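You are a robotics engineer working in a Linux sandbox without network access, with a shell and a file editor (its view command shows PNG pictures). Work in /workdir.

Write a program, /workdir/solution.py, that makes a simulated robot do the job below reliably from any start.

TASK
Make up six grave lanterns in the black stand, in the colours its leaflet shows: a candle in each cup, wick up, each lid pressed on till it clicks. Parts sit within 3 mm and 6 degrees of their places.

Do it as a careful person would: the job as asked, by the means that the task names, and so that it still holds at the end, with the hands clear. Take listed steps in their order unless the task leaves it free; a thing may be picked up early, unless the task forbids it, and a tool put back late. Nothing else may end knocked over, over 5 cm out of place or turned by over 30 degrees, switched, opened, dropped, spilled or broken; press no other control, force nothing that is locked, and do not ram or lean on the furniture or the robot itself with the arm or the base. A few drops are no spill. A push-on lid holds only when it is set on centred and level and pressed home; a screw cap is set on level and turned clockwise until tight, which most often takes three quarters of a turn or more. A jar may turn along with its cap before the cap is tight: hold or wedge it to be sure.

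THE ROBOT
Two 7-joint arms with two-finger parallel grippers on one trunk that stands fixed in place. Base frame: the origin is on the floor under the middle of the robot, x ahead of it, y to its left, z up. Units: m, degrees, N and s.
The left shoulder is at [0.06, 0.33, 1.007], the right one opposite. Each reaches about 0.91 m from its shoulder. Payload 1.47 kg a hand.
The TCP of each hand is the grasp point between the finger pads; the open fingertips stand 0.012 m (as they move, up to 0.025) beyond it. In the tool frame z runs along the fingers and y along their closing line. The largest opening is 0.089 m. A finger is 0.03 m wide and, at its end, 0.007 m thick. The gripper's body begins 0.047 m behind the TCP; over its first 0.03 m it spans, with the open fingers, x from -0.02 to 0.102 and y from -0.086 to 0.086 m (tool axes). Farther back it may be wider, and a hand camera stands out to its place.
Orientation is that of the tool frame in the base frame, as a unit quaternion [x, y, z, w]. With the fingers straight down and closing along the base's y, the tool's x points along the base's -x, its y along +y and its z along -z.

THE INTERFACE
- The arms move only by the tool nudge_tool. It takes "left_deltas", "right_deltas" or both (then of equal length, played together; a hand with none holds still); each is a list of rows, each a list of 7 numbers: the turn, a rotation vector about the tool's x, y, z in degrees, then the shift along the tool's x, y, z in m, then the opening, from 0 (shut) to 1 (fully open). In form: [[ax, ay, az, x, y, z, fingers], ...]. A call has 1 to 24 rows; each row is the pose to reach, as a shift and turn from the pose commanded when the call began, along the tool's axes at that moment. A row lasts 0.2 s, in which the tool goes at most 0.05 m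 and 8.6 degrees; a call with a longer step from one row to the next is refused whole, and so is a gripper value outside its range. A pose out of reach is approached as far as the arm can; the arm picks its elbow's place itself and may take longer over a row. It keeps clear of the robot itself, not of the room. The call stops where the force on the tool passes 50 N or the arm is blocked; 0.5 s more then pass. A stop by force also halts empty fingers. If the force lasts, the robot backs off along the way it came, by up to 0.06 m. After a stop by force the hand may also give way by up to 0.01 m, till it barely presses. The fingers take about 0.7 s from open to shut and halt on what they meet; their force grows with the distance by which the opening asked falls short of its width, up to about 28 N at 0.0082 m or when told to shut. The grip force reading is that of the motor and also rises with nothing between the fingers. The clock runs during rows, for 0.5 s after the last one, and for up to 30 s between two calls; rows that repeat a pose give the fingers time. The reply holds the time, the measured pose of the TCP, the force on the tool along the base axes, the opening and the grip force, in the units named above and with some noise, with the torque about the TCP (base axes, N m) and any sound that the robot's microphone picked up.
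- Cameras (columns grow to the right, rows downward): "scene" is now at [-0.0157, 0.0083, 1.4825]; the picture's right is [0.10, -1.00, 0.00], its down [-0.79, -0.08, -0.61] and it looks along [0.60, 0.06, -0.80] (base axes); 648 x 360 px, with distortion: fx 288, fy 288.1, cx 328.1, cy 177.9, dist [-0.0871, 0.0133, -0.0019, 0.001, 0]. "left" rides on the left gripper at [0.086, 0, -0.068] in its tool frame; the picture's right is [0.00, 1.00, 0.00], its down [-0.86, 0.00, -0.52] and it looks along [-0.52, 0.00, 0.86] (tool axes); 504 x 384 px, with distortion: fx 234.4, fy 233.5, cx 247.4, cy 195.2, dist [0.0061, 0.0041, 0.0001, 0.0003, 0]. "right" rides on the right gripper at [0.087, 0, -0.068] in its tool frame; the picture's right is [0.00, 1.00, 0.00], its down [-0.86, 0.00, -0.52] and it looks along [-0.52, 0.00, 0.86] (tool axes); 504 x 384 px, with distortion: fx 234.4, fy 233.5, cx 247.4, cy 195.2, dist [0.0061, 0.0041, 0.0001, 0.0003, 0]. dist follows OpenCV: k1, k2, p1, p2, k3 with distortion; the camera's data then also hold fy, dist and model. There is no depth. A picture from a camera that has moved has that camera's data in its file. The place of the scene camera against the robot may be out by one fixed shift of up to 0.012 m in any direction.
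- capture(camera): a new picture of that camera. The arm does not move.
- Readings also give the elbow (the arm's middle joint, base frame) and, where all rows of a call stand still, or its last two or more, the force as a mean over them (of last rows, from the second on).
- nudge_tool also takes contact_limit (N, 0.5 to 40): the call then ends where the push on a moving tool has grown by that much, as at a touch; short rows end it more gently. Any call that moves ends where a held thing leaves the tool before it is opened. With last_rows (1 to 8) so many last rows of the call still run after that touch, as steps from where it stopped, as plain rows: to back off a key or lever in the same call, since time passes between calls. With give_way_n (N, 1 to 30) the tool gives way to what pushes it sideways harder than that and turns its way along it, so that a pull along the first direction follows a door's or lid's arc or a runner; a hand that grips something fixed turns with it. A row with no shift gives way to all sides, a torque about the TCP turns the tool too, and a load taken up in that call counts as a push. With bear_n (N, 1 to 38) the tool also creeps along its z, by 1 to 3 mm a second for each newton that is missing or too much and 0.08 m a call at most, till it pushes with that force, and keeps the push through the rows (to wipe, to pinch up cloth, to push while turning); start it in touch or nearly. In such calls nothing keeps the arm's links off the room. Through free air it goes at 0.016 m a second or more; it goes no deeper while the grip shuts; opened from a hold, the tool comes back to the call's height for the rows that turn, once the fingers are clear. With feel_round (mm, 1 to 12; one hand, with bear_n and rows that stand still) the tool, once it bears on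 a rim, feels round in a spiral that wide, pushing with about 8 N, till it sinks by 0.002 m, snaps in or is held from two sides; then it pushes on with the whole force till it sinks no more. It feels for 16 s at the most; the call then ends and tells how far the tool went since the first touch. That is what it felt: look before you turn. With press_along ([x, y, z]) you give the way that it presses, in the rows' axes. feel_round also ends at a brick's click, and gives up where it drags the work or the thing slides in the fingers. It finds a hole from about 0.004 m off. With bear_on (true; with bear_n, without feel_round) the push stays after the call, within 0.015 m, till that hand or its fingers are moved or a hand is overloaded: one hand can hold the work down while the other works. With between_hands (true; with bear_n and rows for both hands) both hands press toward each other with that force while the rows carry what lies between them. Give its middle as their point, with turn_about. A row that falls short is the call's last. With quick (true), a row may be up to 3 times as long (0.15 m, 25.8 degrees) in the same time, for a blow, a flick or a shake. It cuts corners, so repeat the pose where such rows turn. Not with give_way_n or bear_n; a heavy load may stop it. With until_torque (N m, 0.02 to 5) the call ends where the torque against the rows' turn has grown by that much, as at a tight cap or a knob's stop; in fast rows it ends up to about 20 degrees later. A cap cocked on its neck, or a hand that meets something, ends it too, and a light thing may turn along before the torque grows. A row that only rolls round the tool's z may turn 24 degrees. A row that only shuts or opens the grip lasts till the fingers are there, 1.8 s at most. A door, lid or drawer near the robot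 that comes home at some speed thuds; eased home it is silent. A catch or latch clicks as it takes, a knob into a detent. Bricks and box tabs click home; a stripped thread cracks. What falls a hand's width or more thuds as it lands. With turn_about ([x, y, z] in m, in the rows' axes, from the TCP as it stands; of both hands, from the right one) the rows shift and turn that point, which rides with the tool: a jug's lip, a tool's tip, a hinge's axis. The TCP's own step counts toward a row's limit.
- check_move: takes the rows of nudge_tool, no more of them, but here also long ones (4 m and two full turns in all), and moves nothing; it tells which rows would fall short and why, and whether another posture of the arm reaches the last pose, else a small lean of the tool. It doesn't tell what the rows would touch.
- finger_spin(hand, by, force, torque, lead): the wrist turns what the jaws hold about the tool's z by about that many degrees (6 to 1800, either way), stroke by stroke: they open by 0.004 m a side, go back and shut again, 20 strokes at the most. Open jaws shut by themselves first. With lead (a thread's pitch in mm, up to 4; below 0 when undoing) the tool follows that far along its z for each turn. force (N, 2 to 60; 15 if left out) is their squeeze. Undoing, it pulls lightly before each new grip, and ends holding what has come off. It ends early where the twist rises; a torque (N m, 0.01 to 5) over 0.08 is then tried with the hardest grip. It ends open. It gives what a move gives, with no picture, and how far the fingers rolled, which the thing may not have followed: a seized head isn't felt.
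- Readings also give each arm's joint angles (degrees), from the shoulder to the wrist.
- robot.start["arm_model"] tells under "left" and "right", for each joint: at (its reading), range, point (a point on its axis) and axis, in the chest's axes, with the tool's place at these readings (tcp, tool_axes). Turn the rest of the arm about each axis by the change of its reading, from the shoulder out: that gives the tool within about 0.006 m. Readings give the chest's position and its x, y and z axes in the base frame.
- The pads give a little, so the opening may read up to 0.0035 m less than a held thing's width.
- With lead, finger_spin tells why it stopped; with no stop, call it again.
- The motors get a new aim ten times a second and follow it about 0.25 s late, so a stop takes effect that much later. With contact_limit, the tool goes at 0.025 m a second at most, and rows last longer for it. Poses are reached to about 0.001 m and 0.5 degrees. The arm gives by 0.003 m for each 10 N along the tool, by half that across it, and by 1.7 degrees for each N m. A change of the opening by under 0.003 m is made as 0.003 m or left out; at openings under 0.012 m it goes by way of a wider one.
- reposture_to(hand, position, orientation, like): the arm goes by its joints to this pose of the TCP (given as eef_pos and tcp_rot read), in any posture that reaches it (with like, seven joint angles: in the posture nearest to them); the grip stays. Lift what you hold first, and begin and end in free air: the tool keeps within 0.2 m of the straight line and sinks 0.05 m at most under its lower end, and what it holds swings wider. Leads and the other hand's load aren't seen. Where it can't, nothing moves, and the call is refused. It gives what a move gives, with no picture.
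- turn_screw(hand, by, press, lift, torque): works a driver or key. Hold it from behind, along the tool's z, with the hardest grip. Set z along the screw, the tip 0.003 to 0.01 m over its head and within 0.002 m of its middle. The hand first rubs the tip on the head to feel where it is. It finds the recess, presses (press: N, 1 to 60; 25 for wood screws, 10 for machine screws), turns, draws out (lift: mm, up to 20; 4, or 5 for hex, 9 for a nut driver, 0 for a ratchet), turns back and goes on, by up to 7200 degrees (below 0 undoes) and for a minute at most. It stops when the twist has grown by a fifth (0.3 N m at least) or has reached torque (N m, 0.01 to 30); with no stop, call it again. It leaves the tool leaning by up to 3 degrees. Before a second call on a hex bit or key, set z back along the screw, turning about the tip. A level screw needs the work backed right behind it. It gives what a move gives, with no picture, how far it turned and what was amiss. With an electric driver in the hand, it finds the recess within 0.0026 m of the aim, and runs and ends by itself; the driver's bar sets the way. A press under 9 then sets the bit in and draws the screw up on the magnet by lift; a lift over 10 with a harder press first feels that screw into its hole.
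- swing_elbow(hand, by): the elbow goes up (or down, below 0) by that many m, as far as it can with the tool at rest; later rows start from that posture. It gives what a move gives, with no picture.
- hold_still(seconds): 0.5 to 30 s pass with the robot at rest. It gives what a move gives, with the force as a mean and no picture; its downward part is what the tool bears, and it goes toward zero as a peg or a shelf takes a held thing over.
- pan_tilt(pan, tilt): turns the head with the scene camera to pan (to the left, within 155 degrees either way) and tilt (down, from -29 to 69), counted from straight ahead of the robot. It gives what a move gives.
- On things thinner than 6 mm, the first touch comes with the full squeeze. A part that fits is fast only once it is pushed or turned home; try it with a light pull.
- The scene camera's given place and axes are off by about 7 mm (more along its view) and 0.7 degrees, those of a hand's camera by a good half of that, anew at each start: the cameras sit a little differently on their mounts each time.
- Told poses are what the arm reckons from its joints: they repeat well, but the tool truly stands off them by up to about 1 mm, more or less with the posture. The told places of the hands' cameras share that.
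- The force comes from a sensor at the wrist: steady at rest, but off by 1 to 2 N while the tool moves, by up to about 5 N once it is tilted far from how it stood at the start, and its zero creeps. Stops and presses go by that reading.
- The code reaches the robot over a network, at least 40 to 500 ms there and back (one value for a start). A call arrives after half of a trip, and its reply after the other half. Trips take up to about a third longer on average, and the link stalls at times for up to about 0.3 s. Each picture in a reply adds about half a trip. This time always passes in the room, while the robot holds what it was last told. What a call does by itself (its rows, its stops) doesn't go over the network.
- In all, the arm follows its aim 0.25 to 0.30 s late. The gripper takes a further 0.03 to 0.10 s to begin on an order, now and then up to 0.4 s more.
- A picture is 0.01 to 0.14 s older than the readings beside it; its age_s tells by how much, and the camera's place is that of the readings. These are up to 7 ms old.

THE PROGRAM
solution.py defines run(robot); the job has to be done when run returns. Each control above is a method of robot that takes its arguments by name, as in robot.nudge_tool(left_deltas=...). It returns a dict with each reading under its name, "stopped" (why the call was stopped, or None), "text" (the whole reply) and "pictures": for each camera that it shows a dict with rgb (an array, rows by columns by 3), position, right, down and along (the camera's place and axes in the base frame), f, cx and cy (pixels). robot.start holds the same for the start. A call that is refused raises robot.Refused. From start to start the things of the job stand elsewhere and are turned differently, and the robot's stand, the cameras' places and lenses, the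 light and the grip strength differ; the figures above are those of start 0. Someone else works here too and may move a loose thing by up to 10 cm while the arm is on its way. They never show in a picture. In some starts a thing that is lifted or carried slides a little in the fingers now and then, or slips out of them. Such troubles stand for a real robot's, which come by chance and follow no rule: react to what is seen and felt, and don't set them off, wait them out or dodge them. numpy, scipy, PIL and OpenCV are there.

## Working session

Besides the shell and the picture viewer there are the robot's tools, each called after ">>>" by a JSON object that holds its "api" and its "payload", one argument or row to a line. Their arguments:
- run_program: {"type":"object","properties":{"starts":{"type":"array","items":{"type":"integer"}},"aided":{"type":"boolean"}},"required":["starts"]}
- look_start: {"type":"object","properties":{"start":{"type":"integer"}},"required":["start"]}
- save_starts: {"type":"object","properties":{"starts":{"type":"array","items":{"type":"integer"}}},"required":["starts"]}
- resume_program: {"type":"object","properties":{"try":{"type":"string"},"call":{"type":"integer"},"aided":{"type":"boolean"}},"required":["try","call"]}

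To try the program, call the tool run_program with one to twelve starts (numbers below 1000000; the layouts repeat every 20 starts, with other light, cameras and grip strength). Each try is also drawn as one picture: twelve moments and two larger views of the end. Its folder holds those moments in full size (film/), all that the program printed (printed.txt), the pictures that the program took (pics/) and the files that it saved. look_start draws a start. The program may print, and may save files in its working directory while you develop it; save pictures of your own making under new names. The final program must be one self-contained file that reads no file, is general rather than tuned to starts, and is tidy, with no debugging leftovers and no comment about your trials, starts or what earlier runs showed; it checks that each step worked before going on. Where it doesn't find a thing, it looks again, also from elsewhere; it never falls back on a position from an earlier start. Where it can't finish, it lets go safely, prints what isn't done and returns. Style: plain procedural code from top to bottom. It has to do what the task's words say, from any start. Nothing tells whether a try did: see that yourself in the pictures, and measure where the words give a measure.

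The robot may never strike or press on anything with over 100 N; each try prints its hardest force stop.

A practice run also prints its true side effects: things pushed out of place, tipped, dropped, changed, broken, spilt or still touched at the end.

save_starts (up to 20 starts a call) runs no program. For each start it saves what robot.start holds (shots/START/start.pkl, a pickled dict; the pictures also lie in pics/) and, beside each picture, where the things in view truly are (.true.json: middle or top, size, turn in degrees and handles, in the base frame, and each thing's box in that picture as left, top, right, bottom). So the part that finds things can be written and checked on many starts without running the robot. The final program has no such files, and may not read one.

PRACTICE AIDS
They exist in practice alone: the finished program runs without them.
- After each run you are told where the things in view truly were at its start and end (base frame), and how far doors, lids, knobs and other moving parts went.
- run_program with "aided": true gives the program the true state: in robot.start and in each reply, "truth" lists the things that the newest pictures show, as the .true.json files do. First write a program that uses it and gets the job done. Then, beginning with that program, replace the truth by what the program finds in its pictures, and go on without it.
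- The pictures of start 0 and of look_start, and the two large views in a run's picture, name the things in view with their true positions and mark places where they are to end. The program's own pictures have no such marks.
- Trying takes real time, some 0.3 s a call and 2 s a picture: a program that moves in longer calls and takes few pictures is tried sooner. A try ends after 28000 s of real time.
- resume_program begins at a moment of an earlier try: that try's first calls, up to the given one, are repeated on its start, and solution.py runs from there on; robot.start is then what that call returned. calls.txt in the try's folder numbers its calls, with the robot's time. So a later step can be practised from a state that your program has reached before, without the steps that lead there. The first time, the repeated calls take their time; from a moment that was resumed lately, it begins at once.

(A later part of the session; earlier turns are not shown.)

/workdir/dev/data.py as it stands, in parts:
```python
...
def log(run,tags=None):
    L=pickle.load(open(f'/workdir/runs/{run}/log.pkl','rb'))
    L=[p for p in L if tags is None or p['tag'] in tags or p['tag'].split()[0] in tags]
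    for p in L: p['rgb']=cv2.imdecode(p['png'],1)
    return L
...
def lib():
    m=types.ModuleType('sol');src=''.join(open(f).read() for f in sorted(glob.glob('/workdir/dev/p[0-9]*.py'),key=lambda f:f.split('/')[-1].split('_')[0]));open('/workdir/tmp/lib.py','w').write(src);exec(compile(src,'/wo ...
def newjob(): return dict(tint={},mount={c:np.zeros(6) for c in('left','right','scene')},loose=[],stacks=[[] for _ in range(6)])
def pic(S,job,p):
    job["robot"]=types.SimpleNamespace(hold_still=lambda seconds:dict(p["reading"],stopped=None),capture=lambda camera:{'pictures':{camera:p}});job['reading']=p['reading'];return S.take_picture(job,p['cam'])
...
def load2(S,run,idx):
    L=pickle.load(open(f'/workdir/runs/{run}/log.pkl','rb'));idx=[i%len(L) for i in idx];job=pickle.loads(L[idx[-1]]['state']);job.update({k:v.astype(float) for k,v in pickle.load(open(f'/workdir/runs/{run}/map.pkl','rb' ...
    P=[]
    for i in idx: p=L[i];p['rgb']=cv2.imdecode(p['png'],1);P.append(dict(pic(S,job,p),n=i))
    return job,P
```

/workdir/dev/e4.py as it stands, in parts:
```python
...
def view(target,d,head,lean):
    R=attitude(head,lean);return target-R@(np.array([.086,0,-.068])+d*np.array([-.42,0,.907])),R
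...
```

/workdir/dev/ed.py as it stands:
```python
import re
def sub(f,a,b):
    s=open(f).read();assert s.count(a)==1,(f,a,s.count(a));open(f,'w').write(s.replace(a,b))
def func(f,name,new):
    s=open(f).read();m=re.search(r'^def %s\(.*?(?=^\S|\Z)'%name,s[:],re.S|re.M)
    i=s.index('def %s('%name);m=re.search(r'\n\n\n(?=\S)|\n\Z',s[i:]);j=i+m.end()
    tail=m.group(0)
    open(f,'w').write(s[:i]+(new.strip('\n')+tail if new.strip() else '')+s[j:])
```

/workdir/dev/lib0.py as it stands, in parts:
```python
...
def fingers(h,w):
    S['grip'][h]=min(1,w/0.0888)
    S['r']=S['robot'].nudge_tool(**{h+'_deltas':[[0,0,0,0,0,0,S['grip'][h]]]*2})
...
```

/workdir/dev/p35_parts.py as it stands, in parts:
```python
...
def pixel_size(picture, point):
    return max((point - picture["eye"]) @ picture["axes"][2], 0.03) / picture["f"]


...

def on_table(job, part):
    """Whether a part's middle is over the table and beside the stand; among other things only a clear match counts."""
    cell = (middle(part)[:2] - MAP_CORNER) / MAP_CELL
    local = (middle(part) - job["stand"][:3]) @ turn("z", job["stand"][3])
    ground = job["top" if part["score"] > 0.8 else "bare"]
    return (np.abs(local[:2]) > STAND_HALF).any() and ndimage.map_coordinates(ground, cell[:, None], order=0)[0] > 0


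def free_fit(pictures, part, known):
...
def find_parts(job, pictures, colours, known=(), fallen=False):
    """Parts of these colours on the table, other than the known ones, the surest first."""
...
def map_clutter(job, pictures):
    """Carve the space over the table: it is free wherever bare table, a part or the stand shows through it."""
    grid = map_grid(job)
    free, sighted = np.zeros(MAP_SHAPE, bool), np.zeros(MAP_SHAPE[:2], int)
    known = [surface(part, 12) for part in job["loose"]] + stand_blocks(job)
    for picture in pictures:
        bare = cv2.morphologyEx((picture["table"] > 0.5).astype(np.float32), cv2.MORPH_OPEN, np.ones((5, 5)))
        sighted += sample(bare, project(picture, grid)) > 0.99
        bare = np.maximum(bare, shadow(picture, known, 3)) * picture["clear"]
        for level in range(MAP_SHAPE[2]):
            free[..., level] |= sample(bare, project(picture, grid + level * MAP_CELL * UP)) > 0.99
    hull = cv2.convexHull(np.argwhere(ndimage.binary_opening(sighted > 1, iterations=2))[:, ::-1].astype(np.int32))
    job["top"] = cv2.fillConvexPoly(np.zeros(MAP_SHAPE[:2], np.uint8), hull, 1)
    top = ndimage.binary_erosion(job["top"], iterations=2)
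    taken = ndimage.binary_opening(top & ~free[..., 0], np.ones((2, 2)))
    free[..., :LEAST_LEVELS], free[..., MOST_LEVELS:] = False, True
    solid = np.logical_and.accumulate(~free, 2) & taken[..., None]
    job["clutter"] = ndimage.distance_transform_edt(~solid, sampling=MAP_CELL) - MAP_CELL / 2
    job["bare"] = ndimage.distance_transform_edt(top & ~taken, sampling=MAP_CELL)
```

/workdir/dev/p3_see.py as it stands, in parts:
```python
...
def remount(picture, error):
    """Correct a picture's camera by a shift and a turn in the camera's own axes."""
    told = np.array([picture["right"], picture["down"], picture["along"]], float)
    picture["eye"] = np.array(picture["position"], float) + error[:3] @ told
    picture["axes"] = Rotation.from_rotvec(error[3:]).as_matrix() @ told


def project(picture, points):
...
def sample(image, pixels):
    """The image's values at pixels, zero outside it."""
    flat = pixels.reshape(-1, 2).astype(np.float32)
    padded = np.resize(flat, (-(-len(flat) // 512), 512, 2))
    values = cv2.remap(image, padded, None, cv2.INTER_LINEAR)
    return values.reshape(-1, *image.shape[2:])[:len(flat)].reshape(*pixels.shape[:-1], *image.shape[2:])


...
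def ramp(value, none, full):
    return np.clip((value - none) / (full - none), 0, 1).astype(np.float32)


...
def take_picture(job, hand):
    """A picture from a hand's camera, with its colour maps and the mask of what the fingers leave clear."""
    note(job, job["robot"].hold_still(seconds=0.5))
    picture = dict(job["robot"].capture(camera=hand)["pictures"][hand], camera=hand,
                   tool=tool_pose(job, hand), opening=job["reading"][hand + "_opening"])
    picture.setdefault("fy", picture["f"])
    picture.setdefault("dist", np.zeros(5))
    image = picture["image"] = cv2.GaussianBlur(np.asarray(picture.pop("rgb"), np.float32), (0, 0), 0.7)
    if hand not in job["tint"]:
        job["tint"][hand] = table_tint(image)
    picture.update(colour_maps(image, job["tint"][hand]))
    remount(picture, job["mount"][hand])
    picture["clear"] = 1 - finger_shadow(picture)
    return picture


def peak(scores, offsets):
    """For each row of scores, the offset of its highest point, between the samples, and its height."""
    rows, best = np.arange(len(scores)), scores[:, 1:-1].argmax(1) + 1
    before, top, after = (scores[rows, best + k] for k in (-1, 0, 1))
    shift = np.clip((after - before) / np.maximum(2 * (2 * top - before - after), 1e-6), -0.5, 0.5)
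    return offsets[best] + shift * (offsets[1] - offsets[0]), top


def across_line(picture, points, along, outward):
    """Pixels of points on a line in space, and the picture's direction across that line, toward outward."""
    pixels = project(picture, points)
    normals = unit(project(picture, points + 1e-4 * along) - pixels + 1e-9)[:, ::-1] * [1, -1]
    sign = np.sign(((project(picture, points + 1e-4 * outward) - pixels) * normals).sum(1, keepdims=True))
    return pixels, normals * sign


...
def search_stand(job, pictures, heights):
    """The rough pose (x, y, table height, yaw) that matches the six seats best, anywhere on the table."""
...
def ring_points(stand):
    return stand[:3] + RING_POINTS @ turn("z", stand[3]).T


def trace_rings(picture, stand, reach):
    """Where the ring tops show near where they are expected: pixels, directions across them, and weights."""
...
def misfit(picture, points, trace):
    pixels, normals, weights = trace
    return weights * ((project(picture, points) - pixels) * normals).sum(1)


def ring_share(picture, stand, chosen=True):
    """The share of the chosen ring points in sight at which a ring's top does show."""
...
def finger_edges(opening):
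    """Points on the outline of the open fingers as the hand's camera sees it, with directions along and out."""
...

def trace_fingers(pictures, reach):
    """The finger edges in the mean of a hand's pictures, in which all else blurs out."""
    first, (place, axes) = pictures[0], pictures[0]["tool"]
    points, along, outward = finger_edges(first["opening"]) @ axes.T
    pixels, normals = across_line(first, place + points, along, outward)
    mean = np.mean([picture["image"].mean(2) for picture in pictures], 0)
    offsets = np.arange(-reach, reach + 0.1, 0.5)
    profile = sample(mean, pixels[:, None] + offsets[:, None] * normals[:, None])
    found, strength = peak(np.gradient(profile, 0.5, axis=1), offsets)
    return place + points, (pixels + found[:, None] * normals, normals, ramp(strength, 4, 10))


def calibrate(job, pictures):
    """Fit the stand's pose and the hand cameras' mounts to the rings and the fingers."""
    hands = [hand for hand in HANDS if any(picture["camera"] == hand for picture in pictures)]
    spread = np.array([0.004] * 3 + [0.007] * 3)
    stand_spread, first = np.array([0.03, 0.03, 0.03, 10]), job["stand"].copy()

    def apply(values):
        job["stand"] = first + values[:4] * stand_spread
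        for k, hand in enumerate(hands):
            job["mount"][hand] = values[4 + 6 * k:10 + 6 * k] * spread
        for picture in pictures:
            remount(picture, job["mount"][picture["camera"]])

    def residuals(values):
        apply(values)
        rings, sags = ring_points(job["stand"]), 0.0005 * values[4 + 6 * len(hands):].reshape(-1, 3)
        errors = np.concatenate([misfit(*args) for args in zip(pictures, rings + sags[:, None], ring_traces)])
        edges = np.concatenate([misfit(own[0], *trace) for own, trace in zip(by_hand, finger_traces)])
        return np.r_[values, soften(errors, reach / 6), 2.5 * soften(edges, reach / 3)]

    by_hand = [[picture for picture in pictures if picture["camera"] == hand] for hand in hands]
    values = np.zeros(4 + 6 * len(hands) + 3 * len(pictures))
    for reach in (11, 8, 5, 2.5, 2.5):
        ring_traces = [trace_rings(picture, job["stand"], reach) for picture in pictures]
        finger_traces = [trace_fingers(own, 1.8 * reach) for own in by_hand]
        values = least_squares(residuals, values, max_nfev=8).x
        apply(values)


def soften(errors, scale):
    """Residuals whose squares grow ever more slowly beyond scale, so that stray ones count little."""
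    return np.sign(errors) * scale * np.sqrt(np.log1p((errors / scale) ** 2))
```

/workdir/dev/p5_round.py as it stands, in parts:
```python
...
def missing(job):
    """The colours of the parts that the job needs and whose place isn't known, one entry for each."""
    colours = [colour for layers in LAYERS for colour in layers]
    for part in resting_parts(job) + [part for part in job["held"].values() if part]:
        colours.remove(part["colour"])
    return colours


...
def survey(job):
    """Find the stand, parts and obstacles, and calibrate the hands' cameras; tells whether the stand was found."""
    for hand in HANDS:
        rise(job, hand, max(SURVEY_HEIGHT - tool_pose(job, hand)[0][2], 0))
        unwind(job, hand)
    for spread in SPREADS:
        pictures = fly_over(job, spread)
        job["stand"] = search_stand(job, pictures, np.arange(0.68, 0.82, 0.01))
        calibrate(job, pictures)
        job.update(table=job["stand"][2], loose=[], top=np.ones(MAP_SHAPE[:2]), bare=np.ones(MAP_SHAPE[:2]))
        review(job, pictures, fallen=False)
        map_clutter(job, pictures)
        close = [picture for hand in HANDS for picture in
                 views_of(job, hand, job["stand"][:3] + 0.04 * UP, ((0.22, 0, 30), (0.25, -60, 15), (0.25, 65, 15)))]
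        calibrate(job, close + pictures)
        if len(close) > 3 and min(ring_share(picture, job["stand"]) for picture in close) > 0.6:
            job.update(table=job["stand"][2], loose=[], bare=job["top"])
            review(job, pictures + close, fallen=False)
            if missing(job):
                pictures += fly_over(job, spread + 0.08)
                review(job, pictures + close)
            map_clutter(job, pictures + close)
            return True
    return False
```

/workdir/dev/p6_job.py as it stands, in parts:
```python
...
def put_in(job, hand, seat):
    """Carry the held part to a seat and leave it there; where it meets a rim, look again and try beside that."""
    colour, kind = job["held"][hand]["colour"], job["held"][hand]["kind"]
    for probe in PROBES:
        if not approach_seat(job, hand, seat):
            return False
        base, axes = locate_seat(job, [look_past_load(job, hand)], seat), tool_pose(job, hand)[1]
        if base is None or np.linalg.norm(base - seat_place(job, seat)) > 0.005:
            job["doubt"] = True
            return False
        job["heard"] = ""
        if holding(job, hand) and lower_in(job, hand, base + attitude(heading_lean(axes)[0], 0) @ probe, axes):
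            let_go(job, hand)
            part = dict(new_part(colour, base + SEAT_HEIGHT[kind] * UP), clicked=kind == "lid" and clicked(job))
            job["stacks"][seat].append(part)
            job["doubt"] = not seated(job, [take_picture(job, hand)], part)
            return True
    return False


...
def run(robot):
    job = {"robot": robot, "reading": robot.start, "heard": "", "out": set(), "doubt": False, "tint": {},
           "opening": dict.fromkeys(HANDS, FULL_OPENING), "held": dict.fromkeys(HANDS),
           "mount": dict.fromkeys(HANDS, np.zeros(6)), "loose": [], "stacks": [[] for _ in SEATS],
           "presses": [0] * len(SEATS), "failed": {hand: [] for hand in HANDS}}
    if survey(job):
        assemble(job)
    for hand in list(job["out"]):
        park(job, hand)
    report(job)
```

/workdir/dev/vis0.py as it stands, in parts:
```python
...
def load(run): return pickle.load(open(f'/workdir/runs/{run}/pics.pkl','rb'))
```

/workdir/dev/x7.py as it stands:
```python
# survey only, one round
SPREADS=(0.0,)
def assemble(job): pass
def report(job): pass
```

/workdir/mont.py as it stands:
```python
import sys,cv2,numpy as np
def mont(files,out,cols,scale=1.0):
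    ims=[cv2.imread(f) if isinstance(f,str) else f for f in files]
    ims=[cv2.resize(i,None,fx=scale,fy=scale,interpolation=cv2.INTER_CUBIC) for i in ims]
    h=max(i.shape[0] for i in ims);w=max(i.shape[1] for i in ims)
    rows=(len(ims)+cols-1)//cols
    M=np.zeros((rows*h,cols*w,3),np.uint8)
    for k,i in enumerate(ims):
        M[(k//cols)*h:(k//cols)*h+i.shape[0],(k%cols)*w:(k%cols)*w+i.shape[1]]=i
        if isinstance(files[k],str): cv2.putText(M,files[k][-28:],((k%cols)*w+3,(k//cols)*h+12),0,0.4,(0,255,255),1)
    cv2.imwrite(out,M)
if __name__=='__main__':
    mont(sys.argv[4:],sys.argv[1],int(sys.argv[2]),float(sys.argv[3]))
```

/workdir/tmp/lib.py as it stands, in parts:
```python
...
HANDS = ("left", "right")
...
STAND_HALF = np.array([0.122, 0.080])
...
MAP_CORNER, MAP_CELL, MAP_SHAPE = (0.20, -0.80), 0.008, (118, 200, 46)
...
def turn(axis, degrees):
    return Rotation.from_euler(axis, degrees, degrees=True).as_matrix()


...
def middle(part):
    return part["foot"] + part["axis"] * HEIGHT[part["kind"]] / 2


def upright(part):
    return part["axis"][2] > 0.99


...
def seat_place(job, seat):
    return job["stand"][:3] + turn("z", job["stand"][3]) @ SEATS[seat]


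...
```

View /workdir/tmp/a.png

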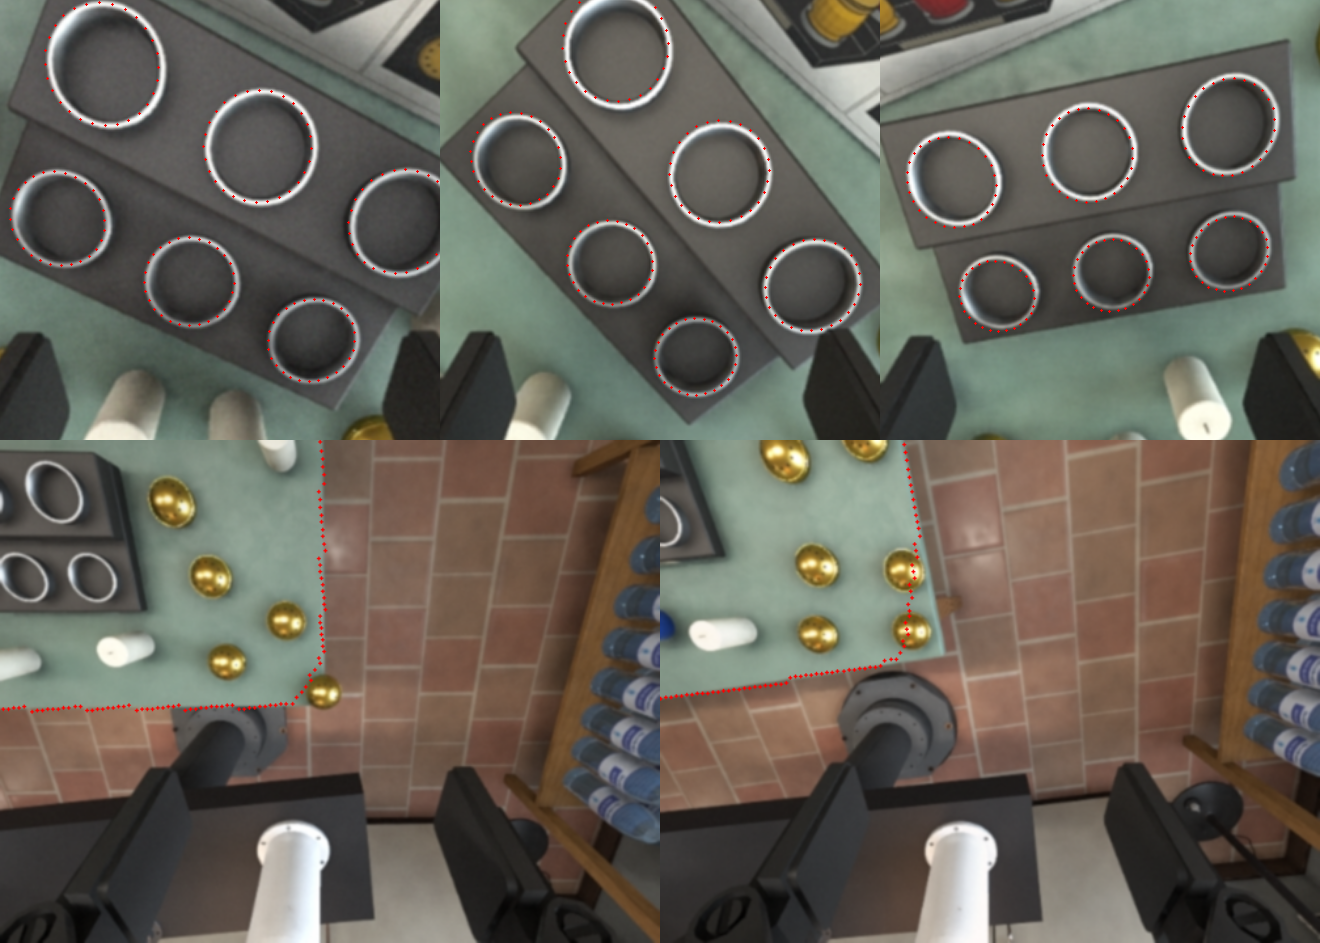

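```bash
cd /workdir/dev; python - <<'E'
from ed import *
func('p3_see.py','calibrate','''
def calibrate(job, pictures):
    """Fit the stand's pose, the hand cameras' mounts and the arms' small errors of place to the rings and fingers."""
    hands = [hand for hand in HANDS if any(picture["camera"] == hand for picture in pictures)]
    hand_spread = np.repeat([0.004, 0.007, 0.001], 3)
    stand_spread, first = np.array([0.03, 0.03, 0.03, 10]), job["stand"].copy()

    def apply(values):
        stand, errors, sags = np.split(values, [4, 4 + 9 * len(hands)])
        errors = dict(zip(hands, errors.reshape(-1, 9) * hand_spread))
        job["stand"] = first + stand * stand_spread
        job["mount"].update({hand: error[:6] for hand, error in errors.items()})
        for picture, sag in zip(pictures, 0.0005 * sags.reshape(-1, 3)):
            remount(picture, job["mount"][picture["camera"]])
            picture["eye"] += errors[picture["camera"]][6:] + sag

    def residuals(values):
        apply(values)
        rings = ring_points(job["stand"])
        misses = np.concatenate([misfit(picture, rings, trace) for picture, trace in zip(pictures, ring_traces)])
        edges = np.concatenate([misfit(view, *trace) for view, trace in zip(finger_views(), finger_traces)])
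        return np.r_[values, soften(misses, reach / 6), 2.5 * soften(edges, reach / 3)]

    def finger_views():
        return [remount(view, job["mount"][view["camera"]]) for view in blurred]

    blurred = [mean_picture([picture for picture in pictures if picture["camera"] == hand]) for hand in hands]
    values = np.zeros(4 + 9 * len(hands) + 3 * len(pictures))
    for reach in (11, 8, 5, 2.5, 2.5):
        ring_traces = [trace_rings(picture, job["stand"], reach) for picture in pictures]
        finger_traces = [trace_fingers(view, 1.8 * reach) for view in finger_views()]
        values = least_squares(residuals, values, max_nfev=8).x
        apply(values)
''')
func('p3_see.py','trace_fingers','''
def mean_picture(pictures):
    """The mean of a hand's pictures, in which all but its fingers blurs out."""
    return dict(pictures[0], image=np.mean([picture["image"] for picture in pictures], 0))


def trace_fingers(picture, reach):
    """Points on the fingers' edges, and where they show: pixels, directions across them, and weights."""
    place, axes = picture["tool"]
    points, along, outward = finger_edges(picture["opening"]) @ axes.T
    pixels, normals = across_line(picture, place + points, along, outward)
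    offsets = np.arange(-reach, reach + 0.1, 0.5)
    profile = sample(picture["image"].mean(2), pixels[:, None] + offsets[:, None] * normals[:, None])
    found, strength = peak(np.gradient(profile, 0.5, axis=1), offsets)
    return place + points, (pixels + found[:, None] * normals, normals, ramp(strength, 4, 10))
''')
sub('p3_see.py','''    picture["axes"] = Rotation.from_rotvec(error[3:]).as_matrix() @ told
''','''    picture["axes"] = Rotation.from_rotvec(error[3:]).as_matrix() @ told
    return picture
''')
func('p35_parts.py','on_table','''
def on_table(job, part):
    """Whether a part is beside the stand; a fallen one that matches only fairly has to lie where the table was bare."""
    cell = (middle(part)[:2] - MAP_CORNER) / MAP_CELL
    local = (middle(part) - job["stand"][:3]) @ turn("z", job["stand"][3])
    likely = upright(part) or part["score"] > 0.8 or ndimage.map_coordinates(job["bare"], cell[:, None], order=0)[0] > 0
    return likely and (np.abs(local[:2]) > STAND_HALF).any()
''')
sub('p35_parts.py','''    hull = cv2.convexHull(np.argwhere(ndimage.binary_opening(sighted > 1, iterations=2))[:, ::-1].astype(np.int32))
    job["top"] = cv2.fillConvexPoly(np.zeros(MAP_SHAPE[:2], np.uint8), hull, 1)
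    top = ndimage.binary_erosion(job["top"], iterations=2)
''','''    hull = cv2.convexHull(np.argwhere(ndimage.binary_opening(sighted > 1, iterations=2))[:, ::-1].astype(np.int32))
    top = ndimage.binary_erosion(cv2.fillConvexPoly(np.zeros(MAP_SHAPE[:2], np.uint8), hull, 1), iterations=2)
''')
sub('p5_round.py',''', top=np.ones(MAP_SHAPE[:2]), bare=np.ones(MAP_SHAPE[:2]))''',')')
sub('p5_round.py',''', bare=job["top"])''',')')
sub('p6_job.py','np.linalg.norm(base - seat_place(job, seat)) > 0.005','np.linalg.norm(base - seat_place(job, seat)) > 0.008')
E
grep -n '"top"' p*.py
cat > t14.py <<'E'
# replays the survey of logged runs with the present code, and prints its margins
from data import *
import os,time
S=lib()
def replay(run):
    L=pickle.load(open(f'/workdir/runs/{run}/log.pkl','rb'));old=pickle.loads(L[min(18,len(L)-1)]['state']);L=L[:18]
    job=newjob();job['held']={};P=[]
    for p in L: p['rgb']=cv2.imdecode(p['png'],1)
    P=[pic(S,job,p) for p in L[:12]]
    job['stand']=S.search_stand(job,P,np.arange(.68,.82,.01));S.calibrate(job,P);job.update(table=job['stand'][2],loose=[])
    C=[pic(S,job,p) for p in L[12:]];S.calibrate(job,C+P);job['table']=job['stand'][2]
    parts=S.find_parts(job,P+C,sorted(S.KIND));need=S.missing(job);good=[];extra=[]
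    for p in parts:
        if p['colour'] in need: need.remove(p['colour']);good.append(p)
        else: extra.append(p)
    def tip(m):
        p=dict(C[0]);S.remount(p,m);t,a=p['tool'];return S.project(p,t+.03*a[:,2])*S.pixel_size(p,t+.03*a[:,2])*1000
    w=min(good,key=lambda p:p['score'])
    print(run[4:],'ring %.2f'%min(S.ring_share(p,job['stand']) for p in C),'need',need,'min %s %.2f'%(w['colour'][0],w['score']),'extra',[(p['colour'][0],round(p['score'],2)) for p in extra[:1]],
      'dstand',((job['stand']-old['stand'])[:3]*1000).round(1),'dtip',[round(float(np.linalg.norm(tip(job['mount'][h])-tip(old['mount'][h]))),1) for h in S.HANDS],flush=True)
seen={}
for d in sorted(glob.glob('/workdir/runs/0[1-9]*/log.pkl')):
    r=d.split('/')[-2]
    if r[:3]>='014': seen[r.split('start')[1]]=r
for r in list(seen.values())[int(sys.argv[1])::2]:
    try: replay(r)
    except Exception as e: print(r,repr(e))
E
(timeout 570 python t14.py 0 > ../tmp/a.txt 2>&1 &) ; timeout 570 python t14.py 1 > ../tmp/b.txt 2>&1; sleep 5; cat ../tmp/a.txt ../tmp/b.txt | cut -c1-150
```

```text
014_start21 KeyError('heard')
015_start25 KeyError('heard')
016_start40 KeyError('heard')
016_start43 KeyError('heard')
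016_start45 KeyError('heard')
030_start47 KeyError('heard')
016_start49 KeyError('heard')
017_start31 KeyError('heard')
018_start35 KeyError('heard')
018_start38 KeyError('heard')
019_start34 KeyError('heard')
019_start39 KeyError('heard')
020_start13 KeyError('heard')
021_start51 KeyError('heard')
030_start53 KeyError('heard')
021_start55 KeyError('heard')
027_start57 KeyError('heard')
030_start59 KeyError('heard')
027_start121 KeyError('heard')
027_start149 KeyError('heard')
032_start203 KeyError('heard')
032_start207 KeyError('heard')
014_start24 KeyError('heard')
015_start26 KeyError('heard')
029_start42 KeyError('heard')
030_start44 KeyError('heard')
016_start46 KeyError('heard')
016_start48 KeyError('heard')
016_start50 KeyError('heard')
017_start33 KeyError('heard')
018_start37 KeyError('heard')
019_start32 KeyError('heard')
019_start36 KeyError('heard')
020_start11 KeyError('heard')
020_start15 KeyError('heard')
021_start52 KeyError('heard')
021_start54 KeyError('heard')
027_start56 KeyError('heard')
021_start58 KeyError('heard')
029_start61 KeyError('heard')
027_start134 KeyError('heard')
027_start171 KeyError('heard')
032_start205 KeyError('heard')
032_start208 KeyError('heard')
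```

```bash
cd /workdir/dev; sed -i "s/job\['held'\]={};P=\[\]/job['held']={};job['heard']='';P=[]/" t14.py; export OMP_NUM_THREADS=1 OPENBLAS_NUM_THREADS=1; timeout 570 python t14.py 0 > ../tmp/a.txt 2>&1 & timeout 570 python t14.py 1 > ../tmp/b.txt 2>&1; wait; cat ../tmp/a.txt ../tmp/b.txt | sed -E "s/start//; s/need \[\] //; s/ +/ /g; s/[][()']//g" | cut -c1-130
```

```text
21 ring 1.00 min g 0.88 extra w, 0.41 dstand -0. -0. -0. dtip 0.0, 0.0
25 ring 1.00 min w 0.83 extra w, 0.44 dstand  0. -0.1 0.  dtip 0.2, 0.2
40 ring 1.00 min b 0.82 extra w, 0.37 dstand -0. -0. -0.1 dtip 0.0, 0.0
43 ring 1.00 min g 0.87 extra w, 0.5 dstand  0. 0. -0.1 dtip 0.2, 0.1
45 ring 1.00 min w 0.83 extra w, 0.41 dstand 0. 0. 0. dtip 0.0, 0.1
47 ring 1.00 min g 0.89 extra w, 0.51 dstand -0. -0. -0. dtip 0.0, 0.0
49 ring 1.00 min w 0.86 extra w, 0.41 dstand 0.1 0.2 0.1 dtip 0.1, 0.2
31 ring 0.99 min r 0.85 extra w, 0.47 dstand  0. -0. 0. dtip 0.0, 0.0
35 ring 1.00 min w 0.86 extra w, 0.45 dstand -0.1 -0.3 -0.2 dtip 0.4, 0.3
38 ring 1.00 min y 0.88 extra w, 0.36 dstand 0. 0. 0.1 dtip 0.0, 0.0
34 ring 1.00 min b 0.87 extra w, 0.46 dstand  0. -0. 0. dtip 0.0, 0.0
39 ring 0.99 min r 0.84 extra w, 0.44 dstand  0. -0. 0.1 dtip 0.1, 0.0
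13 ring 1.00 min r 0.88 extra w, 0.48 dstand -0. 0. -0.1 dtip 0.1, 0.0
51 ring 1.00 min r 0.84 extra w, 0.52 dstand 0. 0.1 0.  dtip 0.1, 0.1
53 ring 1.00 min r 0.86 extra w, 0.4 dstand -0. -0.1 -0.1 dtip 0.0, 0.1
55 ring 1.00 min r 0.88 extra w, 0.46 dstand  0. -0. 0.1 dtip 0.0, 0.0
57 ring 1.00 min w 0.83 extra r, 0.41 dstand -0. 0. -0. dtip 0.0, 0.0
59 ring 0.99 min g 0.89 extra w, 0.41 dstand 0. 0. 0. dtip 0.0, 0.0
121 ring 1.00 min g 0.85 extra w, 0.44 dstand  0. -0. 0. dtip 0.0, 0.0
149 ring 1.00 min w 0.87 extra w, 0.38 dstand -0. -0. -0. dtip 0.0, 0.0
203 ring 1.00 min g 0.88 extra w, 0.5 dstand  0. -0. -0. dtip 0.0, 0.0
207 ring 1.00 min g 0.89 extra w, 0.45 dstand  0.4 -2.3 -0.8 dtip 0.4, 0.2
24 ring 0.99 min y 0.83 extra w, 0.5 dstand -0. 0. -0. dtip 0.0, 0.0
26 ring 1.00 min g 0.92 extra w, 0.44 dstand 0.1 0.1 0.1 dtip 0.0, 0.1
42 ring 0.99 min y 0.88 extra w, 0.4 dstand -0. 0. -0. dtip 0.0, 0.0
44 ring 1.00 min r 0.83 extra w, 0.43 dstand -0. -0. -0. dtip 0.0, 0.0
46 ring 0.99 min g 0.93 extra w, 0.46 dstand -0.1 -0. -0.1 dtip 0.0, 0.0
48 ring 1.00 min r 0.83 extra r, 0.43 dstand  0. -0. -0. dtip 0.0, 0.0
50 ring 1.00 min g 0.81 extra w, 0.38 dstand -0.1 -0.1 -0.1 dtip 0.1, 0.2
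33 ring 1.00 min b 0.88 extra w, 0.47 dstand -0. 0. 0. dtip 0.0, 0.0
37 ring 1.00 min w 0.84 extra w, 0.42 dstand 0. 0. 0. dtip 0.0, 0.0
32 ring 1.00 min g 0.86 extra r, 0.42 dstand -0. -0.1 -0.1 dtip 0.1, 0.1
36 ring 1.00 min r 0.84 extra w, 0.39 dstand -0. 0. 0. dtip 0.0, 0.0
11 ring 1.00 min r 0.84 extra w, 0.52 dstand 0. 0.1 0.  dtip 0.1, 0.2
15 ring 0.99 min g 0.87 extra w, 0.55 dstand -0.1 -0.1 -0.1 dtip 0.1, 0.1
52 ring 1.00 min w 0.86 extra w, 0.34 dstand  0. -0. 0. dtip 0.1, 0.0
54 ring 1.00 min b 0.87 extra w, 0.48 dstand -0. -0.1 0.  dtip 0.0, 0.0
56 ring 1.00 min r 0.85 extra w, 0.43 dstand -0. -0. -0. dtip 0.0, 0.1
58 ring 1.00 min y 0.85 extra w, 0.47 dstand -0. 0. -0. dtip 0.0, 0.0
61 ring 1.00 min g 0.85 extra w, 0.42 dstand -0. 0. -0. dtip 0.1, 0.0
134 ring 1.00 min b 0.86 extra w, 0.47 dstand -0. -0. -0. dtip 0.0, 0.0
171 ring 1.00 min r 0.84 extra w, 0.52 dstand -0. -0.1 -0.  dtip 0.1, 0.1
205 ring 0.99 min w 0.85 extra w, 0.4 dstand -0. -0.1 -0.1 dtip 1.0, 0.2
208 ring 1.00 min r 0.83 extra w, 0.46 dstand  0. -0. 0. dtip 0.1, 0.1
```

```bash
cd /workdir/dev; python - <<'E'
from data import *
S=lib()
for run in('032_start205','032_start207','018_start35','032_start203'):
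    job,P=load2(S,run,list(range(18)));job['held']={};S.calibrate(job,P[12:]+P[:12]);print(run,(job['stand'][:3]*1000).round(1))
    for h in S.HANDS:
        own=[p for p in P[12:]+P[:12] if p['camera']==h];v=S.remount(S.mean_picture(own),job['mount'][h]);pts,tr=S.trace_fingers(v,4.5);e=S.misfit(v,pts,tr)
        off=np.array([p['eye']-S.remount(dict(p),job['mount'][h])['eye'] for p in own[:6]])*1000
        print(' ',h,'finger w %.2f'%tr[2].mean(),'shift px',np.linalg.lstsq(tr[1]*tr[2][:,None],e,rcond=None)[0].round(2),'rms %.2f'%e.std(),'offsets',off.round(1).tolist())
E
```

```text
032_start205 [664.2 -20.7 731.9]
  left finger w 1.00 shift px [-0.    0.01] rms 0.12 offsets [[0.8, -0.8, -0.3], [0.3, -1.0, -0.3], [0.9, -0.7, -0.4], [0.4, -0.7, -0.4], [0.2, -0.5, -0.5], [0.5, -0.7, -0.3]]
  right finger w 1.00 shift px [-0.   -0.01] rms 0.27 offsets [[-0.7, 2.0, 0.3], [-0.4, 1.1, 0.6], [-1.3, 0.6, 0.3], [-0.1, 0.3, 0.5], [-0.2, 0.4, 0.5], [-0.5, 0.2, 0.2]]
032_start207 [629.5  32.6 741.5]
  left finger w 1.00 shift px [-0.02  0.03] rms 0.17 offsets [[-0.4, -1.3, -2.5], [-0.8, -1.6, -2.2], [-0.4, -0.9, -2.4], [-0.8, -1.4, -2.1], [-0.6, -1.2, -2.1], [-0.4, -1.8, -1.9]]
  right finger w 1.00 shift px [-0.04  0.01] rms 0.21 offsets [[0.7, 2.2, 2.4], [-0.3, 2.2, 1.7], [1.0, 2.3, 2.7], [0.8, 0.8, 2.3], [0.3, 0.6, 1.8], [0.3, -0.0, 1.7]]
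018_start35 [625.   83.9 735.2]
  left finger w 1.00 shift px [ 0.01 -0.01] rms 0.14 offsets [[-0.9, -0.6, -1.4], [-1.1, -0.4, -1.4], [-1.0, -0.3, -1.7], [-0.8, -0.8, -1.3], [-0.9, -0.6, -1.4], [-0.9, -0.9, -1.3]]
  right finger w 1.00 shift px [-0.04 -0.01] rms 0.21 offsets [[1.3, 0.8, 1.7], [0.3, 1.3, 1.5], [1.1, 0.6, 1.5], [1.1, 0.1, 1.4], [0.5, 0.6, 1.4], [1.1, 0.1, 1.3]]
032_start203 [581.5 -86.  742.1]
  left finger w 1.00 shift px [-0. -0.] rms 0.16 offsets [[-0.1, -0.1, 0.0], [-0.3, 0.1, 0.0], [-0.3, 0.1, 0.1], [0.1, 0.1, 0.3], [-0.0, 0.4, 0.0], [0.2, 0.2, 0.1]]
  right finger w 1.00 shift px [-0.    0.02] rms 0.14 offsets [[0.2, -0.2, -0.2], [0.2, -0.5, -0.1], [-0.2, 0.2, -0.3], [0.2, -0.3, -0.0], [0.1, -0.3, -0.1], [0.3, 0.1, 0.1]]
```

```bash
cd /workdir/dev; python - <<'E'
from ed import *
func('p3_see.py','calibrate','''
def calibrate(job, pictures):
    """Fit the stand's pose and the small errors of each camera and arm to the rings and the fingers."""
    hands = [hand for hand in HANDS if any(picture["camera"] == hand for picture in pictures)]
    by_hand = [[picture for picture in pictures if picture["camera"] == hand] for hand in hands]
    hand_spread = np.repeat([0.004, 0.007, 0.001], 3)
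    stand_spread, first = np.array([0.03, 0.03, 0.03, 10]), job["stand"].copy()

    def apply(values):
        stand, errors, sags = np.split(values, [4, 4 + 9 * len(hands)])
        job["stand"] = first + stand * stand_spread
        job["mount"].update(zip(hands, errors.reshape(-1, 9) * hand_spread))
        for picture, sag in zip(pictures, 0.0005 * sags.reshape(-1, 3)):
            remount(picture, job["mount"][picture["camera"]], sag)

    def residuals(values):
        apply(values)
        rings = ring_points(job["stand"])
        misses = [misfit(picture, rings, trace) for picture, trace in zip(pictures, ring_traces)]
        edges = [misfit(own[0], own[0]["tool"][0] + points, trace) for own, (points, trace) in zip(by_hand, fingers)]
        return np.r_[values, soften(np.concatenate(misses), reach / 6), 2.5 * soften(np.concatenate(edges), reach / 3)]

    values = np.zeros(4 + 9 * len(hands) + 3 * len(pictures))
    for reach in (11, 8, 5, 2.5, 2.5):
        ring_traces = [trace_rings(picture, job["stand"], reach) for picture in pictures]
        fingers = [trace_fingers(own, 1.8 * reach) for own in by_hand]
        values = least_squares(residuals, values, max_nfev=8).x
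        apply(values)
''')
func('p3_see.py','mean_picture','')
func('p3_see.py','trace_fingers','''
def trace_fingers(pictures, reach):
    """Points on the fingers' edges, from the TCP, and where they show in the mean of a hand's pictures."""
    first, (place, axes) = pictures[0], pictures[0]["tool"]
    points, along, outward = finger_edges(first["opening"]) @ axes.T
    pixels, normals = across_line(first, place + points, along, outward)
    mean = np.mean([picture["image"].mean(2) for picture in pictures], 0)
    offsets = np.arange(-reach, reach + 0.1, 0.5)
    profile = sample(mean, pixels[:, None] + offsets[:, None] * normals[:, None])
    found, strength = peak(np.gradient(profile, 0.5, axis=1), offsets)
    return points, (pixels + found[:, None] * normals, normals, ramp(strength, 4, 10))
''')
func('p3_see.py','remount','''
def remount(picture, error, sag=0.0):
    """Correct a picture by a shift and a turn of the camera in its own axes, and by a shift of the whole hand."""
    told = np.array([picture["right"], picture["down"], picture["along"]], float)
    shift, swing, offset = error.reshape(3, 3)
    picture["eye"] = np.array(picture["position"], float) + shift @ told + offset + sag
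    picture["axes"] = Rotation.from_rotvec(swing).as_matrix() @ told
    picture["tool"] = (picture["told"][0] + offset + sag, picture["told"][1])
''')
sub('p3_see.py','tool=tool_pose(job, hand), opening','told=told_pose(job, hand), opening')
func('p2_move.py','tool_pose','''
def told_pose(job, hand):
    reading = job["reading"]
    return np.array(reading[hand + "_eef_pos"]), Rotation.from_quat(reading[hand + "_tcp_rot"]).as_matrix()


def tool_pose(job, hand):
    """The place and axes of the TCP, corrected by how far this arm is seen to stand off its readings."""
    place, axes = told_pose(job, hand)
    return place + job["mount"][hand][6:], axes
''')
sub('p6_job.py','dict.fromkeys(HANDS, np.zeros(6))','dict.fromkeys(HANDS, np.zeros(9))')
sub('data.py',"mount={c:np.zeros(6)","mount={c:np.zeros(9)")
sub('data.py',"    P=[]\n    for i in idx","    P=[];job['mount']={h:np.r_[m,0,0,0][:9] for h,m in job['mount'].items()}\n    for i in idx")
sub('t14.py',"S.remount(p,m)","S.remount(p,np.r_[m,0,0,0][:9])")
E
export OMP_NUM_THREADS=1 OPENBLAS_NUM_THREADS=1; timeout 570 python t14.py 0 > ../tmp/a2.txt 2>&1 & timeout 570 python t14.py 1 > ../tmp/b2.txt 2>&1; wait; cat ../tmp/a2.txt ../tmp/b2.txt | wc -l; diff <(cat ../tmp/a.txt ../tmp/b.txt) <(cat ../tmp/a2.txt ../tmp/b2.txt) | cut -c1-130 | head -8; ./build.sh dbg.py
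```

```text
44
3,4c3,4
< start40 ring 1.00 need [] min b 0.82 extra [('w', 0.37)] dstand [-0.  -0.  -0.1] dtip [0.0, 0.0]
< start43 ring 1.00 need [] min g 0.87 extra [('w', 0.5)] dstand [ 0.   0.  -0.1] dtip [0.2, 0.1]
---
> start40 ring 1.00 need [] min b 0.82 extra [('w', 0.37)] dstand [-0.  -0.1 -0.1] dtip [0.0, 0.1]
> start43 ring 1.00 need [] min g 0.87 extra [('w', 0.5)] dstand [ 0.   0.1 -0.1] dtip [0.1, 0.1]
6,13c6,13
< start47 ring 1.00 need [] min g 0.89 extra [('w', 0.51)] dstand [-0. -0. -0.] dtip [0.0, 0.0]
1736 ../solution.py
```

>>> {"api": "run_program", "payload": {
  "starts": [203,205,207,208]
}}

```text
start 203: the program ran to its end; ended at 1013 s after 628 calls; force stops 0; side effects: none; picture: runs/033_start203/film.png
truly, at the start (base frame, m): lantern stand middle [0.581, -0.086, 0.77], turned -96.0 degrees; red lantern cup middle [0.557, 0.276, 0.776], turned -13.0 degrees; wax candle middle [0.717, 0.224, 0.777], turned -13.0 degrees; blue lantern cup middle [0.461, 0.201, 0.776], turned 28.0 degrees; wax candle middle [0.635, 0.258, 0.777], turned -81.0 degrees; red lantern cup middle [0.492, 0.101, 0.776], turned 166.0 degrees; wax candle middle [0.447, -0.175, 0.777], turned 55.0 degrees; yellow lantern cup middle [0.476, 0.285, 0.776], turned -176.0 degrees; wax candle middle [0.642, -0.401, 0.777], turned 103.0 degrees; red lantern cup middle [0.595, 0.181, 0.776], turned 119.0 degrees; wax candle middle [0.665, 0.092, 0.777], turned -22.0 degrees; yellow lantern cup middle [0.84, 0.2, 0.776], turned 68.0 degrees; wax candle middle [0.444, -0.013, 0.777], turned 88.0 degrees; lantern lid middle [0.455, -0.379, 0.755], turned -10.0 degrees; lantern lid middle [0.349, -0.417, 0.755], turned -43.0 degrees;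 lantern lid middle [0.409, -0.288, 0.755], turned 54.0 degrees
truly, at the end (base frame, m): lantern stand middle [0.581, -0.086, 0.77], turned -96.0 degrees; red lantern cup middle [0.542, -0.082, 0.798], turned -87.0 degrees; blue lantern cup middle [0.621, -0.09, 0.822], turned 27.0 degrees; red lantern cup middle [0.63, -0.011, 0.822], turned 158.0 degrees; yellow lantern cup middle [0.551, -0.003, 0.798], turned 151.0 degrees; wax candle middle [0.532, -0.16, 0.803], turned 132.0 degrees; red lantern cup middle [0.613, -0.17, 0.822], turned 111.0 degrees; yellow lantern cup middle [0.533, -0.161, 0.798], turned 64.0 degrees; lantern lid middle [0.621, -0.09, 0.863], turned 50.0 degrees; lantern lid middle [0.533, -0.161, 0.839], turned -27.0 degrees; lantern lid middle [0.542, -0.082, 0.839], turned 74.0 degrees; lantern lid middle [0.551, -0.003, 0.839], turned -138.0 degrees; lantern lid middle [0.613, -0.17, 0.863], turned -161.0 degrees; lantern lid middle [0.63, -0.011, 0.863], turned -54.0 degrees; pressing plate middle [0.513, 0.514, 0.763], turned -96.0 degrees; star nut middle [0.604, 0.52, 0.751], turned -96.0 degrees
All six lanterns are made up, and each lid clicked.

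cpu 39 pics 93

start 205: the program ran to its end; ended at 1085 s after 634 calls; force stops 0; side effects: none; picture: runs/033_start205/film.png
truly, at the start (base frame, m): lantern stand middle [0.664, -0.02, 0.762], turned -89.0 degrees; red lantern cup middle [0.688, 0.356, 0.768], turned -159.0 degrees; wax candle middle [0.737, 0.244, 0.769], turned -4.0 degrees; blue lantern cup middle [0.472, 0.149, 0.768], turned -88.0 degrees; wax candle middle [0.799, 0.334, 0.769], turned 82.0 degrees; red lantern cup middle [0.468, 0.236, 0.768], turned 148.0 degrees; wax candle middle [0.669, -0.179, 0.769], turned -88.0 degrees; yellow lantern cup middle [0.521, 0.324, 0.768], turned -97.0 degrees; wax candle middle [0.528, -0.025, 0.769], turned 139.0 degrees; red lantern cup middle [0.648, 0.159, 0.768], turned -85.0 degrees; wax candle middle [0.432, 0.36, 0.769], turned 135.0 degrees; yellow lantern cup middle [0.565, 0.221, 0.768], turned -81.0 degrees; wax candle middle [0.545, -0.091, 0.769], turned -98.0 degrees; lantern lid middle [0.477, -0.183, 0.747], turned -104.0 degrees; lantern lid middle [0.597, -0.273, 0.747], turned -75.0 degrees; lantern lid middle [0.567, -0.194, 0.747], turned -91.0 degrees
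truly, at the end (base frame, m): lantern stand middle [0.664, -0.02, 0.762], turned -89.0 degrees; red lantern cup middle [0.624, -0.021, 0.79], turned 118.0 degrees; blue lantern cup middle [0.704, -0.02, 0.814], turned -121.0 degrees; red lantern cup middle [0.705, -0.1, 0.814], turned 45.0 degrees; wax candle middle [0.703, 0.06, 0.819], turned -79.0 degrees; yellow lantern cup middle [0.622, 0.06, 0.79], turned -112.0 degrees; red lantern cup middle [0.703, 0.06, 0.814], turned -71.0 degrees; yellow lantern cup middle [0.625, -0.101, 0.79], turned -135.0 degrees; lantern lid middle [0.704, -0.02, 0.855], turned -70.0 degrees; lantern lid middle [0.622, 0.06, 0.831], turned -16.0 degrees; lantern lid middle [0.625, -0.101, 0.831], turned -63.0 degrees; lantern lid middle [0.705, -0.1, 0.855], turned 138.0 degrees; lantern lid middle [0.624, -0.021, 0.831], turned -168.0 degrees; lantern lid middle [0.703, 0.06, 0.855], turned -142.0 degrees; pressing plate middle [0.463, 0.577, 0.755], turned -88.0 degrees; star nut middle [0.553, 0.596, 0.742], turned -88.0 degrees
All six lanterns are made up, and each lid clicked.

cpu 39 pics 93

start 207: the program ran to its end; ended at 2829 s after 1818 calls; force stops 0; side effects: none; picture: runs/033_start207/film.png
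truly, at the start (base frame, m): lantern stand middle [0.629, 0.034, 0.771], turned -107.0 degrees; red lantern cup middle [0.527, 0.319, 0.777], turned -91.0 degrees; wax candle middle [0.827, 0.297, 0.778], turned 41.0 degrees; blue lantern cup middle [0.563, 0.235, 0.777], turned -97.0 degrees; wax candle middle [0.749, 0.389, 0.778], turned -50.0 degrees; red lantern cup middle [0.594, 0.393, 0.777], turned -146.0 degrees; wax candle middle [0.745, -0.254, 0.778], turned 154.0 degrees; yellow lantern cup middle [0.482, 0.223, 0.777], turned -66.0 degrees; wax candle middle [0.527, -0.175, 0.778], turned 91.0 degrees; red lantern cup middle [0.726, 0.234, 0.777], turned 81.0 degrees; wax candle middle [0.431, 0.111, 0.778], turned 24.0 degrees; yellow lantern cup middle [0.651, 0.273, 0.777], turned -115.0 degrees; wax candle middle [0.474, 0.036, 0.778], turned 5.0 degrees; lantern lid middle [0.46, -0.137, 0.756], turned -108.0 degrees; lantern lid middle [0.397, -0.219, 0.756], turned -89.0 degrees; lantern lid middle [0.449, -0.047, 0.756], turned 127.0 degrees
truly, at the end (base frame, m): lantern stand middle [0.629, 0.034, 0.771], turned -107.0 degrees; red lantern cup middle [0.645, -0.055, 0.823], turned 168.0 degrees; blue lantern cup middle [0.668, 0.021, 0.823], turned -85.0 degrees; red lantern cup middle [0.691, 0.098, 0.823], turned -146.0 degrees; yellow lantern cup middle [0.568, -0.031, 0.799], turned -108.0 degrees; red lantern cup middle [0.591, 0.045, 0.799], turned 5.0 degrees; yellow lantern cup middle [0.615, 0.122, 0.799], turned -132.0 degrees; lantern lid middle [0.568, -0.031, 0.841], turned -94.0 degrees; lantern lid middle [0.691, 0.098, 0.865], turned 18.0 degrees; lantern lid middle [0.615, 0.122, 0.841], turned 150.0 degrees;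 lantern lid middle [0.645, -0.055, 0.865], turned 110.0 degrees; lantern lid middle [0.668, 0.021, 0.865], turned 83.0 degrees; lantern lid middle [0.591, 0.045, 0.841], turned -142.0 degrees; pressing block middle [0.514, 0.54, 0.773], turned -97.0 degrees; press spindle middle [0.599, 0.489, 0.791], turned -97.0 degrees; pressing plate middle [0.539, 0.642, 0.764], turned -97.0 degrees
All six lanterns are made up, and each lid clicked.
in  right 1 -> False | !!
lower_in  right (667.4,22.7,787.6) h50/l5 -> False | !!
lower_in  right (666.9,22.3,787.6) h50/l5 -> False | !!
lower_in  right (668.0,24.1,787.6) h50/l5 -> False | !!
lower_in  right (665.9,21.9,787.6) h50/l5 -> False | !!
lower_in  right (667.6,21.4,787.6) h50/l5 -> False | !!
lower_in  right (665.9,23.1,787.6) h50/l5 -> False | !!
lower_in  right (668.9,25.5,787.6) h50/l5 -> False | !!
lower_in  right (665.0,21.1,787.6) h50/l5 -> False | !!
press_lid  1 -> False | !!
cpu 64 pics 234

start 208: the program ran to its end; ended at 1188 s after 663 calls; force stops 0; side effects: none; picture: runs/033_start208/film.png
truly, at the start (base frame, m): lantern stand middle [0.654, 0.017, 0.768], turned -91.0 degrees; red lantern cup middle [0.42, 0.349, 0.774], turned -64.0 degrees; wax candle middle [0.542, 0.231, 0.775], turned 136.0 degrees; blue lantern cup middle [0.504, 0.025, 0.774], turned -18.0 degrees; wax candle middle [0.805, 0.287, 0.775], turned -7.0 degrees; red lantern cup middle [0.518, 0.106, 0.774], turned -88.0 degrees; wax candle middle [0.865, -0.263, 0.775], turned 56.0 degrees; yellow lantern cup middle [0.639, 0.393, 0.774], turned -27.0 degrees; wax candle middle [0.755, -0.264, 0.775], turned -29.0 degrees; red lantern cup middle [0.712, 0.288, 0.774], turned -79.0 degrees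; wax candle middle [0.532, 0.356, 0.775], turned -34.0 degrees; yellow lantern cup middle [0.644, 0.209, 0.774], turned -88.0 degrees; wax candle middle [0.481, -0.088, 0.775], turned -150.0 degrees; lantern lid middle [0.463, -0.192, 0.753], turned -117.0 degrees; lantern lid middle [0.452, -0.32, 0.753], turned 173.0 degrees; lantern lid middle [0.548, -0.217, 0.753], turned -163.0 degrees
truly, at the end (base frame, m): lantern stand middle [0.654, 0.017, 0.768], turned -91.0 degrees; red lantern cup middle [0.696, 0.097, 0.82], turned -85.0 degrees; blue lantern cup middle [0.695, 0.016, 0.82], turned -50.0 degrees; red lantern cup middle [0.615, 0.018, 0.796], turned -89.0 degrees; yellow lantern cup middle [0.614, -0.062, 0.796], turned -39.0 degrees; red lantern cup middle [0.694, -0.064, 0.82], turned -107.0 degrees; yellow lantern cup middle [0.616, 0.098, 0.796], turned -90.0 degrees; lantern lid middle [0.696, 0.097, 0.862], turned -15.0 degrees; lantern lid middle [0.695, 0.016, 0.862], turned 175.0 degrees; lantern lid middle [0.694, -0.064, 0.862], turned -166.0 degrees; lantern lid middle [0.615, 0.018, 0.838], turned 47.0 degrees; lantern lid middle [0.616, 0.098, 0.838], turned -53.0 degrees; lantern lid middle [0.614, -0.062, 0.838], turned -35.0 degrees; pressing plate middle [0.471, 0.59, 0.761], turned -88.0 degrees; press spindle middle [0.552, 0.447, 0.788], turned -88.0 degrees; pressing block middle [0.461, 0.485, 0.77], turned -88.0 degrees
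All six lanterns are made up, and each lid clicked.
pick_up  right white@(865.9,-263.1,740.1) s0.89 [(860.7,-263.5,815.7) h5/l30] -> False | !!
cpu 38 pics 97
```

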